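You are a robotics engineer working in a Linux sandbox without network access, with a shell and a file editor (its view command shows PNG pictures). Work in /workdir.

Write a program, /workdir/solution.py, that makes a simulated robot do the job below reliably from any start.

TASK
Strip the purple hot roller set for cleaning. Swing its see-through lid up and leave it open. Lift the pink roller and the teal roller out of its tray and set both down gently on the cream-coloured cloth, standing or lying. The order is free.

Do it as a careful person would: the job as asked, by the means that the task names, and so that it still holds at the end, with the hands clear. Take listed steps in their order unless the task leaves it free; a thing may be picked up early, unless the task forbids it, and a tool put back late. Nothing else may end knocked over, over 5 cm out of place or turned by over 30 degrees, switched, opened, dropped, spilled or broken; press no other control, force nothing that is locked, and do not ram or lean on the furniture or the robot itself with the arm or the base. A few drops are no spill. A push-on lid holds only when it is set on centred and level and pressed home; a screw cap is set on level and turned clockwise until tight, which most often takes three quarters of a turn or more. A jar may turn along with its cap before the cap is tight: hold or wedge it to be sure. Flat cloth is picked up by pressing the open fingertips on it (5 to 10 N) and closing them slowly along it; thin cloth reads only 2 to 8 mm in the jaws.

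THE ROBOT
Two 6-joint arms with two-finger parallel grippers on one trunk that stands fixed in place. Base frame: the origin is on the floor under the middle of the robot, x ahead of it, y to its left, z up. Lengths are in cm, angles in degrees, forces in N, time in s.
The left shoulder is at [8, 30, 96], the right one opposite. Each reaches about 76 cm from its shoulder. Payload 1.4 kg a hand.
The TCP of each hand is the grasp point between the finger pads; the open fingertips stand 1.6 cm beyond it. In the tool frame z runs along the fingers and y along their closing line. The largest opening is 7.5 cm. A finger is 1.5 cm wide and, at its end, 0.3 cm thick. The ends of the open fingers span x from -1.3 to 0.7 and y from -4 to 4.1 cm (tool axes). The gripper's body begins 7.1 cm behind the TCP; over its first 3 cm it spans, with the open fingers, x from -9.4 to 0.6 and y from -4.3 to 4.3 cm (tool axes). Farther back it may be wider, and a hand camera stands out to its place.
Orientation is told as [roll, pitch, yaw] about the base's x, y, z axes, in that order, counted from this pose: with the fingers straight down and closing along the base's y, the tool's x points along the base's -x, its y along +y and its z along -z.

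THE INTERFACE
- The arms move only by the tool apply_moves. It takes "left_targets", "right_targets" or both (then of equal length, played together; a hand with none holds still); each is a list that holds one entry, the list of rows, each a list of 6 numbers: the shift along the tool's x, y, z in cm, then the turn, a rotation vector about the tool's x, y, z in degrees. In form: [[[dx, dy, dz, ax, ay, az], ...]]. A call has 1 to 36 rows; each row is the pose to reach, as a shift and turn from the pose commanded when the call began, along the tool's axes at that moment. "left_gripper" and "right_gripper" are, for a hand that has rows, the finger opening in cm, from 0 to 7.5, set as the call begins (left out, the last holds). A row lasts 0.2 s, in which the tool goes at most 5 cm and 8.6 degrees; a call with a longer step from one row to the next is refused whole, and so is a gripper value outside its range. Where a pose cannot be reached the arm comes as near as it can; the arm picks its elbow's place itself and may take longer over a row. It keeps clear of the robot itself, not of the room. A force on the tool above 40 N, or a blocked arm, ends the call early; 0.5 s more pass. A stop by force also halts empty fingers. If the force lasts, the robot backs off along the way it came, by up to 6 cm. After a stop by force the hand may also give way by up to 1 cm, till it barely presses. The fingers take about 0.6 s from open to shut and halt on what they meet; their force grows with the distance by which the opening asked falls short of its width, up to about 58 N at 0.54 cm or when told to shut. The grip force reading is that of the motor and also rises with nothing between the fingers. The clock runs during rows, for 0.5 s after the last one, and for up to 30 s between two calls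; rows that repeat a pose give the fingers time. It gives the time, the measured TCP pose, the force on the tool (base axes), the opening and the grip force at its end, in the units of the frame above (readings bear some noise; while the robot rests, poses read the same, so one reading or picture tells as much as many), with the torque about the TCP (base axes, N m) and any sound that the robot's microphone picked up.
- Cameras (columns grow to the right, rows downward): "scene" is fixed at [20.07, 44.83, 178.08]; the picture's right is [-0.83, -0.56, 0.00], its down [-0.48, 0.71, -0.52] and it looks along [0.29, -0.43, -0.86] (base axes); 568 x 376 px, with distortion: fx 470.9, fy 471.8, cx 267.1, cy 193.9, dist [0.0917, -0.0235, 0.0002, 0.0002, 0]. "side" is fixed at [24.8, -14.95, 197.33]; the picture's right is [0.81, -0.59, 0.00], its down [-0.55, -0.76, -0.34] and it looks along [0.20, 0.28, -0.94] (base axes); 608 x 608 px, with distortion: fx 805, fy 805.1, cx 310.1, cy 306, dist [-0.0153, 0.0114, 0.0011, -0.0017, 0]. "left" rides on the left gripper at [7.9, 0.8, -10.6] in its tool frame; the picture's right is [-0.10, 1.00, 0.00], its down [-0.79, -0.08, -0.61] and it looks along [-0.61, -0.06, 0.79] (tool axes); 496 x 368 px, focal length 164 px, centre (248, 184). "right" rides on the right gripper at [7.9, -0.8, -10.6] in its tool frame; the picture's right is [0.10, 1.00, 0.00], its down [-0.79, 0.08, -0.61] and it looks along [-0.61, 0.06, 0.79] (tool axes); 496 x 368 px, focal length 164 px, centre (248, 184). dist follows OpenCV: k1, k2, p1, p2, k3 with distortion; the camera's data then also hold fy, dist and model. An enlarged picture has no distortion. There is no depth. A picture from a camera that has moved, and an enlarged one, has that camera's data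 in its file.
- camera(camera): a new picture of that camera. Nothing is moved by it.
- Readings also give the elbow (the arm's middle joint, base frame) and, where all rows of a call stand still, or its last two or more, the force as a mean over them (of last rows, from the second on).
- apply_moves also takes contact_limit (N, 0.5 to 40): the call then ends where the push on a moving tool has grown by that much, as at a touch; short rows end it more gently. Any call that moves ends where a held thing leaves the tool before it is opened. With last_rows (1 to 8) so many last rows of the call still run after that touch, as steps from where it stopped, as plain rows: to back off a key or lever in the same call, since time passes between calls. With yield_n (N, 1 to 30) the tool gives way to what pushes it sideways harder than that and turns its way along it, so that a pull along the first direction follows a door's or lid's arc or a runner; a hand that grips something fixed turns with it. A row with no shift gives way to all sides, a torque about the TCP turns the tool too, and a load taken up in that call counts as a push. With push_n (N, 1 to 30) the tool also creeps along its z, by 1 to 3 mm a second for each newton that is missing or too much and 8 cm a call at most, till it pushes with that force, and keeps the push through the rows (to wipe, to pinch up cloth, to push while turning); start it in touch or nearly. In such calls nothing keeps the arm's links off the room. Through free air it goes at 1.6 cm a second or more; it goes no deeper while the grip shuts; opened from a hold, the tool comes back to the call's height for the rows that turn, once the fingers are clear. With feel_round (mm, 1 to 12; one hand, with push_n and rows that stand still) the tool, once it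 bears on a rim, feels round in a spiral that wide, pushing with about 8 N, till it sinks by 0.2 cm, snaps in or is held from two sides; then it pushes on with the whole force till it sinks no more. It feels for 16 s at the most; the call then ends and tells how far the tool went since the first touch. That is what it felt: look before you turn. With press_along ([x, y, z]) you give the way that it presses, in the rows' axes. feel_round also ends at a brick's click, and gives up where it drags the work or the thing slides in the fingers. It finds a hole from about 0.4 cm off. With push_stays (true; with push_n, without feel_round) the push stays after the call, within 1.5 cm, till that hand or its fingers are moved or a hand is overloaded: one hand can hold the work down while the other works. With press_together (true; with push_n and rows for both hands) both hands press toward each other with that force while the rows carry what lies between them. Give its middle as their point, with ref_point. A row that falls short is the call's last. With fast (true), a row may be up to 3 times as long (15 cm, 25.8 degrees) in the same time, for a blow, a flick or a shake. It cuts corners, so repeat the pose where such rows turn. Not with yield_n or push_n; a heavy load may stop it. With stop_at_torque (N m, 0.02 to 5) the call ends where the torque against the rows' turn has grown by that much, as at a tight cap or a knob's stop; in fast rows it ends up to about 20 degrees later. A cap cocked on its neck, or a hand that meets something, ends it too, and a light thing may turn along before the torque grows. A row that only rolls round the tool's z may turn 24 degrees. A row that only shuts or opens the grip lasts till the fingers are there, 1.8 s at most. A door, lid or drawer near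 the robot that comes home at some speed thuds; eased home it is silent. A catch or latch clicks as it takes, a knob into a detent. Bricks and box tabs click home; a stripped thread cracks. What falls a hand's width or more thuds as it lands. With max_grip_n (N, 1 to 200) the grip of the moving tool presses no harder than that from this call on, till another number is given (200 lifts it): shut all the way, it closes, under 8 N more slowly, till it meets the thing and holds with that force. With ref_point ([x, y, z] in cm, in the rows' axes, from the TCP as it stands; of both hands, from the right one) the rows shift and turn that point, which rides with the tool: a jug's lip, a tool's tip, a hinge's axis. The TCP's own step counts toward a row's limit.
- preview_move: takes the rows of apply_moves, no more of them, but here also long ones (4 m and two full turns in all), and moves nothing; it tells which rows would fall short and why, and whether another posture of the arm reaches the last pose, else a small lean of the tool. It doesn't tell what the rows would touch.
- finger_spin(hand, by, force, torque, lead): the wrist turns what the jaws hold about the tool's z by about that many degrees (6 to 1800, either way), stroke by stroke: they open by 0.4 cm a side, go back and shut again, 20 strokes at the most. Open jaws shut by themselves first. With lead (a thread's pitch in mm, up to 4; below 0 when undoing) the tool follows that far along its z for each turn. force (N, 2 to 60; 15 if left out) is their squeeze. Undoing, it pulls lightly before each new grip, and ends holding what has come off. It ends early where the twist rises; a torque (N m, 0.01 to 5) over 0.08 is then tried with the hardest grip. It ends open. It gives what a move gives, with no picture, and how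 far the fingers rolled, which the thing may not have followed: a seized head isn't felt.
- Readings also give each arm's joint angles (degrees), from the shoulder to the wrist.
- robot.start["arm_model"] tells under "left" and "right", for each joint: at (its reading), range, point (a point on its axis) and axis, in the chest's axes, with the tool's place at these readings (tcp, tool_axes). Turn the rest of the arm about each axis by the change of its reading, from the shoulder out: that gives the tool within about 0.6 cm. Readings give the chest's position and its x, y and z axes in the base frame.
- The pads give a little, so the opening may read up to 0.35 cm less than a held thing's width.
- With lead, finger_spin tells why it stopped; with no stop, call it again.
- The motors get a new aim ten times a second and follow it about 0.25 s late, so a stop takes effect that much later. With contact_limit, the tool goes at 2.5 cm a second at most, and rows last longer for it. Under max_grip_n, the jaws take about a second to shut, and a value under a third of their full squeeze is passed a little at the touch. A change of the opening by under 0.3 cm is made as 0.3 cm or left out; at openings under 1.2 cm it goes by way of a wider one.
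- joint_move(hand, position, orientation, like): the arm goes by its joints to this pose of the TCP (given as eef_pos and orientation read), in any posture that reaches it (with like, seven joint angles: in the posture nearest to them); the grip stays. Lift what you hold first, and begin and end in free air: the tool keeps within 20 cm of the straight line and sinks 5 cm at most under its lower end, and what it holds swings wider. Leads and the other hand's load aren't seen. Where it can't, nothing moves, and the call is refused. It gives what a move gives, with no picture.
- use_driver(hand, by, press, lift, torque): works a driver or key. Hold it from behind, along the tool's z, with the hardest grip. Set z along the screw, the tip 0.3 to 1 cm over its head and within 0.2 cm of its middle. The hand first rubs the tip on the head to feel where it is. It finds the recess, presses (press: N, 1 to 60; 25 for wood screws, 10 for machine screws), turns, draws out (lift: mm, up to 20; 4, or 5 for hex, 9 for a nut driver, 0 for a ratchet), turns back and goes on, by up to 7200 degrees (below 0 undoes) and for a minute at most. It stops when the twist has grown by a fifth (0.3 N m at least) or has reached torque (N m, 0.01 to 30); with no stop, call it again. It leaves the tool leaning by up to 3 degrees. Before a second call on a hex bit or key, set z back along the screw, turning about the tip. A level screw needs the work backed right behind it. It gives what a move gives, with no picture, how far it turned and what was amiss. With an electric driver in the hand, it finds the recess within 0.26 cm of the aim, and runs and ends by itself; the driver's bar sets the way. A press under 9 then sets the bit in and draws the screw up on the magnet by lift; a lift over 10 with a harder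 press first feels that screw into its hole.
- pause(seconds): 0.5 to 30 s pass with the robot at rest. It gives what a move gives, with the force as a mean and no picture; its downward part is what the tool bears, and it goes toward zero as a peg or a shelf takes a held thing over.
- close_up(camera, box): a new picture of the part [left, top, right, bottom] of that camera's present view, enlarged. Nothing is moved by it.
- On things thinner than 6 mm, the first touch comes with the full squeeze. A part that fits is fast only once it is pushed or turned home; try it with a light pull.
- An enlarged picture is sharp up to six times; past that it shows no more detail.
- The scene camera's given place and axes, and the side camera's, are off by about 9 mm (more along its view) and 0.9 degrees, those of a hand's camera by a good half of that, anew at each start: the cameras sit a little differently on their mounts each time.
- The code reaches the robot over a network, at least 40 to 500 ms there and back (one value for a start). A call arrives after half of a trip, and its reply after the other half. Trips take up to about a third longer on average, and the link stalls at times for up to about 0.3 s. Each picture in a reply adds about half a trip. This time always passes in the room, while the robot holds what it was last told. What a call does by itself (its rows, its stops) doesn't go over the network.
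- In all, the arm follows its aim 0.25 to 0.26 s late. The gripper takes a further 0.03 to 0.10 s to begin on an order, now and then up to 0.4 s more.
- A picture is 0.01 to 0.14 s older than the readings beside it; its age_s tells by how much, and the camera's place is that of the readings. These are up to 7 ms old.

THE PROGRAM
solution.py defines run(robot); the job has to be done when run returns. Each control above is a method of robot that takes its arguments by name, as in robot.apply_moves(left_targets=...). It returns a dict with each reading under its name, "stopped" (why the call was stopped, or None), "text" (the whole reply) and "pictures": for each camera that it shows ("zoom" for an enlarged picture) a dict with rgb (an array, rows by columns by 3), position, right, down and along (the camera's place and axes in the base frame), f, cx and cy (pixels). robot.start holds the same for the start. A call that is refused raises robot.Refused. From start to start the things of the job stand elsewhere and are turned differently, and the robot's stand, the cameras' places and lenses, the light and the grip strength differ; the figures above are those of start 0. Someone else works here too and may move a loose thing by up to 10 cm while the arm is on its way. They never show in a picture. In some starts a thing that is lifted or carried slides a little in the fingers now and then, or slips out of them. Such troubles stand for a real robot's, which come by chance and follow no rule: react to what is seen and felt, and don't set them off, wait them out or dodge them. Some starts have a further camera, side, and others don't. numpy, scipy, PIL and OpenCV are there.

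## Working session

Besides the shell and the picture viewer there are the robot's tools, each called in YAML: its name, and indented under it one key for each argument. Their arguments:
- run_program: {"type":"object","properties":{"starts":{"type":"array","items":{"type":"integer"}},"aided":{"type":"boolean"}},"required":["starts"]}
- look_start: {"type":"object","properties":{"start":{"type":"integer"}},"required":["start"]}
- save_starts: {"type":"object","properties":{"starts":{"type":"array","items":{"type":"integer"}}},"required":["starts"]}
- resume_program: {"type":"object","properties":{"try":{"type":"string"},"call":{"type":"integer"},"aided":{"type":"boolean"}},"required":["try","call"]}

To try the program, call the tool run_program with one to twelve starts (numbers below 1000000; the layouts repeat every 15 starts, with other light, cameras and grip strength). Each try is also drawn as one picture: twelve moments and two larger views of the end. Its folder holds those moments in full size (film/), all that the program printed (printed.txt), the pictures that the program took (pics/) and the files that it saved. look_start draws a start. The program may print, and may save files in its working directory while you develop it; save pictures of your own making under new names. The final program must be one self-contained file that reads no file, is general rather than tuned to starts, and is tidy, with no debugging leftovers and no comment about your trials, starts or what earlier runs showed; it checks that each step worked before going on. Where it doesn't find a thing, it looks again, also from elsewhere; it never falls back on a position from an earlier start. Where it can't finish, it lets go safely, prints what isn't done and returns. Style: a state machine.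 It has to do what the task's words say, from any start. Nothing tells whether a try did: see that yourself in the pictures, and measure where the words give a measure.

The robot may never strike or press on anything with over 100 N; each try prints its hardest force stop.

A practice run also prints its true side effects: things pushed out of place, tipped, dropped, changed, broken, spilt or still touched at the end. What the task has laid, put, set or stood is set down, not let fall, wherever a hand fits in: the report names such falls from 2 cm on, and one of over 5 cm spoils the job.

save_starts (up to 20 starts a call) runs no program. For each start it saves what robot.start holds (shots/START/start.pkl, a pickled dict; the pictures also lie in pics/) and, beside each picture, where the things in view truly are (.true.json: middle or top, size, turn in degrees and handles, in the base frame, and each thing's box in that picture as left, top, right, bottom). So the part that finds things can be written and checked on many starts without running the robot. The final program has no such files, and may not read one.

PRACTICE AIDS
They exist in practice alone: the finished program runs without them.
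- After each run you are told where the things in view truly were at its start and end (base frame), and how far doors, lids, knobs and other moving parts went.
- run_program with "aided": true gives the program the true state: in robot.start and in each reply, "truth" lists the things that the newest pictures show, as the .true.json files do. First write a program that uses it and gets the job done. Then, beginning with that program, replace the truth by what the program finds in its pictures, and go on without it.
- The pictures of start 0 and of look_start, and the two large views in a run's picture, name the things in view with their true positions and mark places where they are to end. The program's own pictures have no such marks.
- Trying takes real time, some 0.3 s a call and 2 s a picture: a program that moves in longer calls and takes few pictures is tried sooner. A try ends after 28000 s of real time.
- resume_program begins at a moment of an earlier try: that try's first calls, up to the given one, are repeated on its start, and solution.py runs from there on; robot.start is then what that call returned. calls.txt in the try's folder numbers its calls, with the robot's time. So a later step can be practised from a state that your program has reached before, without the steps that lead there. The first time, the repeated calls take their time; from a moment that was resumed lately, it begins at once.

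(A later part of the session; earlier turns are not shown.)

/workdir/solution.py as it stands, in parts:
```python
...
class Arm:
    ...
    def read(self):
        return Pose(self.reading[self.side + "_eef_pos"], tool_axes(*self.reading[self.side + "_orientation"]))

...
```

```bash
cd /workdir && sed -n 1000,1500p solution.py
```

```text
            cost = badness(lean)
            for (spot, value), swing in itertools.product(zip(spots, worth), (0, -25, 25)):
                axes = tool_axes(0, -lean, arm.bearing(spot) + swing)
                foot = np.r_[axes[:2] @ held.middle, (held.points() @ axes[2]).min()]
                options.append((value - cost - 0.004 * abs(swing), Pose(spot - foot, axes)))
        best = None
        for value, pose in sorted(options, key=lambda option: -option[0]):
            if best and value <= best[0]:
                break
            raised = [pose.shifted(3 * UP), pose.shifted(UP * 3 - 5 * pose.R[:, 2])]
            value -= 0.5 * max(2.5 - self.clearance(raised, opening, skip=held.colour).min(), 0)
            if (not best or value > best[0]) and arm.reaches(pose.shifted(UP)):
                best = (value, pose)
        return best if best and best[0] > -3 else None

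    def grasps(self, arm, roller):
        """Ways to take a roller: the tool pose, and the width that the fingers will meet."""
        bearing = arm.bearing(roller.middle)
        if roller.standing:
            ways = [(bearing + swing, 2 * ROLLER_RADIUS) for swing in range(-48, 49, 8)]
            point, leans = roller.middle + 1.5 * UP, range(36, 72, 4)
        else:
            ways = [(heading(roller.axis) + 90 * k + skew, width + abs(skew) / 20)
                    for k, width in enumerate([2 * ROLLER_RADIUS, ROLLER_LENGTH] * 2) for skew in (0, -15, 15)]
            point, leans = roller.middle + 0.9 * UP, range(20, 72, 3)
        return [(Pose(point, tool_axes(0, -lean, yaw)), width) for (yaw, width), lean in itertools.product(ways, leans)
                if np.cos(np.radians(yaw - bearing)) > 0]

    def plan_pick(self, rollers):
        """The best arm, roller, grasp and opening from which the cloth can be reached too."""
        options = []
        for arm, roller in itertools.product(self.arms, rollers):
            other = self.other(roller.colour)
            for (pose, width), play in itertools.product(self.grasps(arm, roller), (1.2, 0.7)):
                opening = min(width + 2 * play, WIDE_OPEN)
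                approach = [pose.shifted(-back * pose.R[:, 2]) for back in (0, 2, 4, 6)]
                gap = self.clearance(approach, opening, skip=roller.colour).min()
                off_line = 1 - unit(pose.R[:2, 2] - pose.R[:2, 0]) @ unit((pose.p - arm.chain.shoulder)[:2])
                value = 2 * min(gap, 0.9) + 0.3 * (opening - width) - off_line - 0.01 * abs(lean_of(pose) - 52)
                if other is not None:
                    sight_line = np.linspace(pose.at(arm.mount.p), roller.middle + UP, 15)
                    value -= 0.4 * max(1.5 - other.distance(sight_line).min(), 0)
                if gap > -0.1:
                    options.append((value, arm, roller, pose, opening))
        best, set_downs = None, {}
        for value, arm, roller, pose, opening in sorted(options, key=lambda option: -option[0]):
            if best and value <= best[0]:
                break
            if not arm.reaches(pose, 1.5) or not arm.eased(pose.shifted(LIFT * UP), spare=0.3):
                continue
            value -= 0.3 * (not arm.reaches(pose, 3.5))
            held = roller.carried(pose.inverse()).clamped()
            key = (arm.side, roller.colour, *np.round(np.abs(held.axis), 2))
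            if key not in set_downs:
                set_downs[key] = self.plan_set_down(arm, held, opening)
            if set_downs[key] and (not best or value + set_downs[key][0] > best[0]):
                best = (value + set_downs[key][0], arm, roller, pose, opening)
        return best and best[1:]


def lean_of(pose):
    return np.degrees(np.arccos(np.clip(-pose.R[2, 2], -1, 1)))


# ---------------------------------------------------------------- the job

PINCH, PINCH_IN_TOOL = np.array([-7.7, 0.0, 6.9]), np.array([-0.1, 0.0, 1.0])
LID_AIM, LID_OPEN = 90.0, 79.0
TAB_FORCE, ROLLER_FORCE = 14, 15
LIFT, HOVER = 4.0, 4.0
MOST_SETBACKS = 12


class State(enum.Enum):
    FIND_SET = enum.auto()
    OPEN_LID = enum.auto()
    SURVEY = enum.auto()
    PICK = enum.auto()
    SET_DOWN = enum.auto()
    RECOVER = enum.auto()
    GIVE_UP = enum.auto()
    DONE = enum.auto()


class Job:
    """The state machine. Each state's method returns the next state, or raises a Setback."""

    def __init__(self, robot):
        self.robot = robot
        self.arms = [Arm(robot, side) for side in ("left", "right")]
        self.scene = Scene(robot, self.arms)
        self.arm, self.plan, self.held, self.taken_at = self.arms[0], None, None, None
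        self.near_views, self.set_down_gently = [], set()

    def run(self):
        steps = {State.FIND_SET: self.find_set, State.OPEN_LID: self.open_lid, State.SURVEY: self.survey,
                 State.PICK: self.pick, State.SET_DOWN: self.set_down, State.RECOVER: self.recover,
                 State.GIVE_UP: self.give_up}
        state, setbacks = State.FIND_SET, 0
        for _ in range(80):
            try:
                state = steps[state]()
            except (Setback, self.robot.Refused) as setback:
                print(f"{state.name}: {setback}")
                setbacks += 1
                state = State.RECOVER if setbacks <= MOST_SETBACKS else State.GIVE_UP
            if state is State.DONE:
                return
        self.give_up()

    # ---- getting about

    def go(self, arm, goal, opening=None, step=3.0):
        if goal is None:
            raise Setback(f"a place lies beyond the {arm.side} arm's reach")
        if self.scene.case is None:
            goals = [arm.pose.shifted(UP * max(0, goal.p[2] - 2 - arm.pose.p[2])), goal]
        else:
            goals = self.scene.route(arm, goal, opening, self.held if arm is self.arm else None)
        arm.travel(goals, step, opening)

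    def rest(self, *arms):
        """Bring arms up and to their own sides, where they hide nothing."""
        for arm in arms:
            place = arm.chain.shoulder + (20, 16 * arm.sign, 12) + arm.drift
            if np.linalg.norm(arm.pose.p - place) > 4:
                self.go(arm, arm.leaning(place, 20, arm.bearing(place)))

    def use(self, arm):
        self.rest(*[other for other in self.arms if other is not arm])
        self.arm = arm
        return arm

    def face_set(self, arm):
        """Look into the tray from before the set."""
        place = self.scene.case.pose.at((-16, 4 * arm.sign, 16))
        self.go(self.use(arm), arm.leaning(place, 45, (arm.bearing(place) + self.scene.case.yaw) / 2), 7.0)
        return self.scene.register(arm, whole=True)

    def look_around(self):
        """Pictures of the counter from high up, from each hand in turn."""
        for arm, inward in itertools.product(self.arms, (0, 25)):
            place = arm.chain.shoulder + (30, -inward * arm.sign, 20)
            self.go(self.use(arm), arm.leaning(place, 40, -15 * arm.sign), 7.0)
            yield arm.look()

    # ---- the states

    def find_set(self):
        self.rest(*self.arms)
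        if not (self.scene.find_case(self.scene.fixed_views(), 0.5)
                or any(self.scene.find_case({"hand": view}, 3) for view in self.look_around())):
            raise Setback("the roller set is not seen")
        return State.OPEN_LID

    def pinch(self, arm, angle, lean):
        case = Case(self.scene.case.pose, angle)
        return arm.leaning(case.lid.at(PINCH), lean, case.yaw, PINCH_IN_TOOL, 0.5)

    def open_lid(self):
        scene = self.scene
        able = [(lean_of(end), arm) for arm in self.arms for end in [self.pinch(arm, LID_AIM, 58)] if end]
        arm = self.use(min(able, key=lambda pair: pair[0])[1] if able else self.arms[int(scene.case.pose.p[1] < 0)])
        self.take_tab(arm)
        self.swing_lid(arm, scene.case.angle, LID_AIM)
        scene.overview()
        if scene.case.quality and scene.case.angle < LID_AIM - 3:
            self.swing_lid(arm, LID_AIM, LID_AIM + min(LID_AIM - 1 - scene.case.angle, 6))
        arm.release(7.0)
        arm.move([arm.pose.shifted(0.8 * UP - 6 * scene.case.pose.R[:, 0])], 1.5)
        self.near_views = [self.face_set(arm)]
        if scene.case.angle < LID_OPEN:
            raise Setback("the lid is not fully up")
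        return State.SURVEY

    def swing_lid(self, arm, start, end):
        """Lead the pinched tab along its arc."""
        scene = self.scene
        angles = [angle for angle in np.linspace(start, end, int((end - start) / 3) + 2)[1:]
                  if self.pinch(arm, angle, 58)]
        if not angles:
            raise Setback("the lid's arc lies beyond reach")
        leans = np.linspace(lean_of(arm.pose), lean_of(self.pinch(arm, angles[-1], 58)), len(angles))
        arc = [self.pinch(arm, angle, lean) or self.pinch(arm, angle, 58) for angle, lean in zip(angles, leans)]
        try:
            for first in range(0, len(arc), 11):
                arm.trim[:3] += 0.5 * (SAG * (1 - angles[first] / 60) - arm.trim[:3])
                arm.move(arc[first:first + 11], 1.0, rest=0)
        finally:
            tab, shut = scene.case.pose.local(arm.pose.at(PINCH_IN_TOOL)) - HINGE, PINCH - HINGE
            scene.case = Case(scene.case.pose, heading((-tab[0], tab[2])) - heading((-shut[0], shut[2])))

    def take_tab(self, arm):
        """Close in on the lid's tab, looking at each stage, and pinch it by its ends."""
        scene = self.scene

        def before(distance):
            pinch = self.pinch(arm, scene.case.angle, 58)
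            if pinch is None:
                raise Setback("the lid's tab lies beyond reach")
            away = -unit(scene.case.pose.R[:, 0] + 0.5 * scene.case.lid.R[:, 0])
            rise = 0.4 * max(distance - 3, 0) * (scene.case.angle < 45)
            return arm.eased(pinch.shifted(distance * away + rise * UP), spare=0.3) or pinch.shifted(distance * away)

        self.go(arm, before(13), 7.0)
        scene.register(arm)
        arm.travel([before(6)], 2.0)
        scene.register(arm)
        for distance in (2.3, 0):
            arm.move([before(distance)], 0.8)
            if scene.case.angle < 45:
                arm.settle(before(distance), 0.3)
                scene.register(arm)
            arm.settle(before(distance))
        arm.grip(TAB_FORCE)
        if not 4.5 < arm.opening < 5.3:
            raise Setback("the tab is not between the fingers")

    def survey(self):
        """See how things stand, and choose what to do next."""
        scene = self.scene
        self.rest(*self.arms)
        fixed, near, self.near_views = scene.overview(), self.near_views, []
        if scene.case.angle < LID_OPEN:
            return State.OPEN_LID
        elsewhere = self.look_around()
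        while True:
            scene.find_rollers(fixed, near)
            scene.cloth = find_cloth(fixed, scene.case) or find_cloth(fixed + near, scene.case)
            if scene.cloth and len(scene.rollers) == len(COLOURS):
                break
            view = next(elsewhere, None)
            if view is None:
                break
            near.append(balance(view, scene.case))
        if scene.cloth is None:
            raise Setback("the cloth is not seen")
        self.set_down_gently &= {colour for colour, roller in scene.rollers.items() if scene.on_cloth(roller)}
        if len(self.set_down_gently) == len(COLOURS):
            self.rest(*self.arms)
            print("Done: the lid stands open and both rollers rest on the cloth.")
            return State.DONE
        self.plan = scene.plan_pick([r for colour, r in scene.rollers.items() if colour not in self.set_down_gently])
        if self.plan is None:
            raise Setback("no roller that is still to be moved is seen within reach")
        return State.PICK

    def sight_roller(self, view, colour, spread):
        """Update a roller's place from a near picture; tells whether it is about where it was, or hidden."""
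        scene = self.scene
        roller, other = scene.rollers[colour], scene.other(colour)
        height, reach = (0.2, 2 * spread) if scene.case.in_tray(roller.middle) else (spread, 4 * spread)
        guess = slide_roller(view, roller, scene.case, other, reach)
        swing = 0.5 if roller.standing else 10
        seen, share = refine_roller(view, guess, scene.case, [spread, spread, height, 0.5, 0.5, swing], other)
        if share is not None and share > 0.55:
            scene.rollers[colour] = seen
        return share is None or share > 0.55

    def check_rollers(self, arm, colour, spread):
        """Look from the hand whether the rollers still stand as planned."""
        scene = self.scene
        roller, other = scene.rollers[colour], scene.other(colour)
        in_tray = scene.case.in_tray(roller.middle)
        view = scene.register(arm) if in_tray else balance(arm.look(roller.points()), scene.case)
        self.near_views = [view]
        if not self.sight_roller(view, colour, spread):
            raise Setback(f"the {colour} roller is not where it was")
        if in_tray and other is not None and scene.case.in_tray(other.middle):
            beside, share = refine_roller(view, other, scene.case, [0.25, 0.25, 0.15, 0.5, 0.5, 0.5], roller)
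            if share is not None and share < 0.3:
                raise Setback(f"the {other.colour} roller is not where it was")
            scene.rollers[other.colour] = beside if share and share > 0.6 else other

    def sight_held(self, arm):
        """See how the roller lies in the fingers."""
        expected = self.held.carried(arm.pose)
        view = arm.look(expected.points())
        seen, share = refine_roller(view, expected, self.scene.case, [0.4, 0.4, 0.8, 8, 8, 8])
        if share and share > 0.6:
            self.held = seen.carried(arm.pose.inverse())

    def pick(self):
        scene = self.scene
        arm, planned, planned_grasp, opening = self.plan
        colour = planned.colour

        def before(distance):
            roller = scene.rollers[colour]
            swing = 0 if planned.standing else heading(roller.axis) - heading(planned.axis)
            grasp = planned_grasp.nudged(np.r_[roller.middle - planned.middle, swing * UP])
            return grasp.shifted(-distance * grasp.R[:, 2])

        if not arm.registered:
            self.face_set(arm)
        self.go(self.use(arm), arm.eased(before(9), spare=0.3), 7.0)
        self.check_rollers(arm, colour, 0.8)
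        arm.move([before(4.5)], 1.2, opening=opening)
        self.check_rollers(arm, colour, 0.4)
        if scene.clearance([before(2), before(0)], opening, skip=colour).min() < -0.3:
            raise Setback("the way to the roller is not free")
        arm.settle(before(4.5), (0.4, 0.4, 0.6), 3)
        arm.move([before(0)], 0.8)
        self.sight_roller(balance(arm.look(scene.rollers[colour].points()), scene.case), colour, 0.3)
        arm.settle(before(0), (0.4, 0.35, 0.6), 3)
        arm.grip(ROLLER_FORCE)
        self.held = scene.rollers[colour].carried(arm.pose.inverse()).clamped()
        self.taken_at, self.near_views = arm.pose, []
        self.check_hold()
        arm.travel([arm.pose.shifted(LIFT * UP)], 1.0)
        self.check_hold()
        return State.SET_DOWN

    def check_hold(self):
        width = ROLLER_LENGTH if abs(self.held.axis[1]) > 0.7 else 2 * ROLLER_RADIUS
        if abs(self.arm.opening - width) > 0.6:
            raise Setback(f"the {self.held.colour} roller is not in the fingers")

    def set_down(self):
        scene, arm = self.scene, self.arm
        opening = min(arm.opening + 3, WIDE_OPEN)
        self.sight_held(arm)
        for _ in range(3):
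            plan = scene.plan_set_down(arm, self.held, opening)
            if plan is None:
                raise Setback("no free place on the cloth is within reach")
            planned_for, hover = self.held, plan[1].shifted(HOVER * UP)
            self.go(arm, arm.eased(hover, spare=0.3), step=2.0)
            self.check_hold()
            self.sight_held(arm)
            cloth, scene.cloth = scene.cloth, find_cloth(scene.fixed_views().values(), scene.case, scene.cloth)
            if cloth is scene.cloth and np.linalg.norm(planned_for.axis - self.held.axis) < 0.1:
                break
        self.lower(arm, hover)
        colour = self.held.colour
        self.let_go(arm, opening)
        self.set_down_gently.add(colour)
        return State.SURVEY

    def lower(self, arm, pose):
        """Lower the held roller from this pose, at last in small steps, until the soft arm no longer follows."""
        roller = self.held.carried(pose)
        height = roller.points()[:, 2].min() - self.scene.floor - TRAY[0][2] * self.scene.case.in_tray(roller.middle)
        levels = []
        for above in np.arange(2.0, -3.1, -0.5):
            arm.move([pose.shifted((above - height) * UP)], 0.5, rest=0)
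            levels.append(arm.pose.p[2] - pose.p[2] + height)
            if len(levels) > 2 and levels[-3] - levels[-1] < 0.35 and levels[-1] < 2.2:
                return self.check_hold()
        raise Setback("the roller meets nothing to rest on")

    def let_go(self, arm, opening):
        self.scene.rollers[self.held.colour], self.held = self.held.carried(arm.pose), None
        arm.release(arm.opening + 0.6)
        arm.release(opening)
        arm.move([arm.backed(7).shifted(UP)], 1.2)
        self.near_views = [balance(arm.look(), self.scene.case)]

    def recover(self):
        """Keep a roller that is still held; else free the hand and start again from a fresh look."""
        scene, arm = self.scene, self.arm
        if self.held is not None:
            try:
                self.check_hold()
                arm.travel([arm.pose.shifted(2 * UP)], 1.0)
                return State.SET_DOWN
            except Setback:
                scene.rollers.pop(self.held.colour, None)
                self.held = None
        if scene.case is None:
            return State.FIND_SET
        if scene.clearance([arm.pose], arm.opening)[0] < 3 or arm.opening < 4:
            arm.release(min(max(arm.opening + 1, 4.5), 7.0))
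            arm.travel([arm.backed(6).shifted(UP)], 1.2)
        self.rest(*self.arms)
        scene.overview()
        self.near_views.append(self.face_set(arm))
        return State.SURVEY

    def give_up(self):
        """Put down what is held, clear the hands and tell what is left."""
        for step in (self.put_back, lambda: self.rest(*self.arms)):
            try:
                step()
            except (Setback, self.robot.Refused) as setback:
                print(f"GIVE_UP: {setback}")
        left = [f"the {colour} roller is not set down on the cloth" for colour in COLOURS
                if colour not in self.set_down_gently]
        if self.scene.case is None or self.scene.case.angle < LID_OPEN:
            left.insert(0, "the lid is not open")
        print("Not done:", "; ".join(left) or "the result could not be checked")
        return State.DONE

    def put_back(self):
        if self.held is not None:
            above = self.taken_at.shifted(HOVER * UP)
            self.go(self.arm, above, step=2.0)
            self.lower(self.arm, above)
            self.let_go(self.arm, min(self.arm.opening + 2, WIDE_OPEN))


def run(robot):
    Job(robot).run()
```

```bash
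cd /workdir && awk 'length>120{print FILENAME": "FNR": "length}' solution.py; grep -n "truth\|note(\|open(\|DEV\|pickle" solution.py; python3 -m pyflakes solution.py 2>&1 | head; python3 - <<'E'
import ast,re,collections
s=open('/workdir/solution.py').read()
t=ast.parse(s)
names=set()
for n in ast.walk(t):
    if isinstance(n,(ast.FunctionDef,ast.ClassDef)): names.add(n.name)
for n in t.body:
    if isinstance(n,ast.Assign):
        for x in ast.walk(n.targets[0]):
            if isinstance(x,ast.Name): names.add(x.id)
for n in sorted(names):
    c=len(re.findall(r'\b'+n+r'\b',s))
    if c<2: print('unused',n)
attrs=collections.Counter(); stores=set()
for n in ast.walk(t):
    if isinstance(n,ast.Attribute):
        if isinstance(n.ctx,ast.Store): stores.add(n.attr)
        else: attrs[n.attr]+=1
print([a for a in stores if not attrs[a]])
E
tail -c 100 solution.py | xxd | tail -2; wc -l solution.py
```

```text
python3.13: No module named pyflakes
unused __matmul__
[]
1402 solution.pybash: xxd: command not found
```

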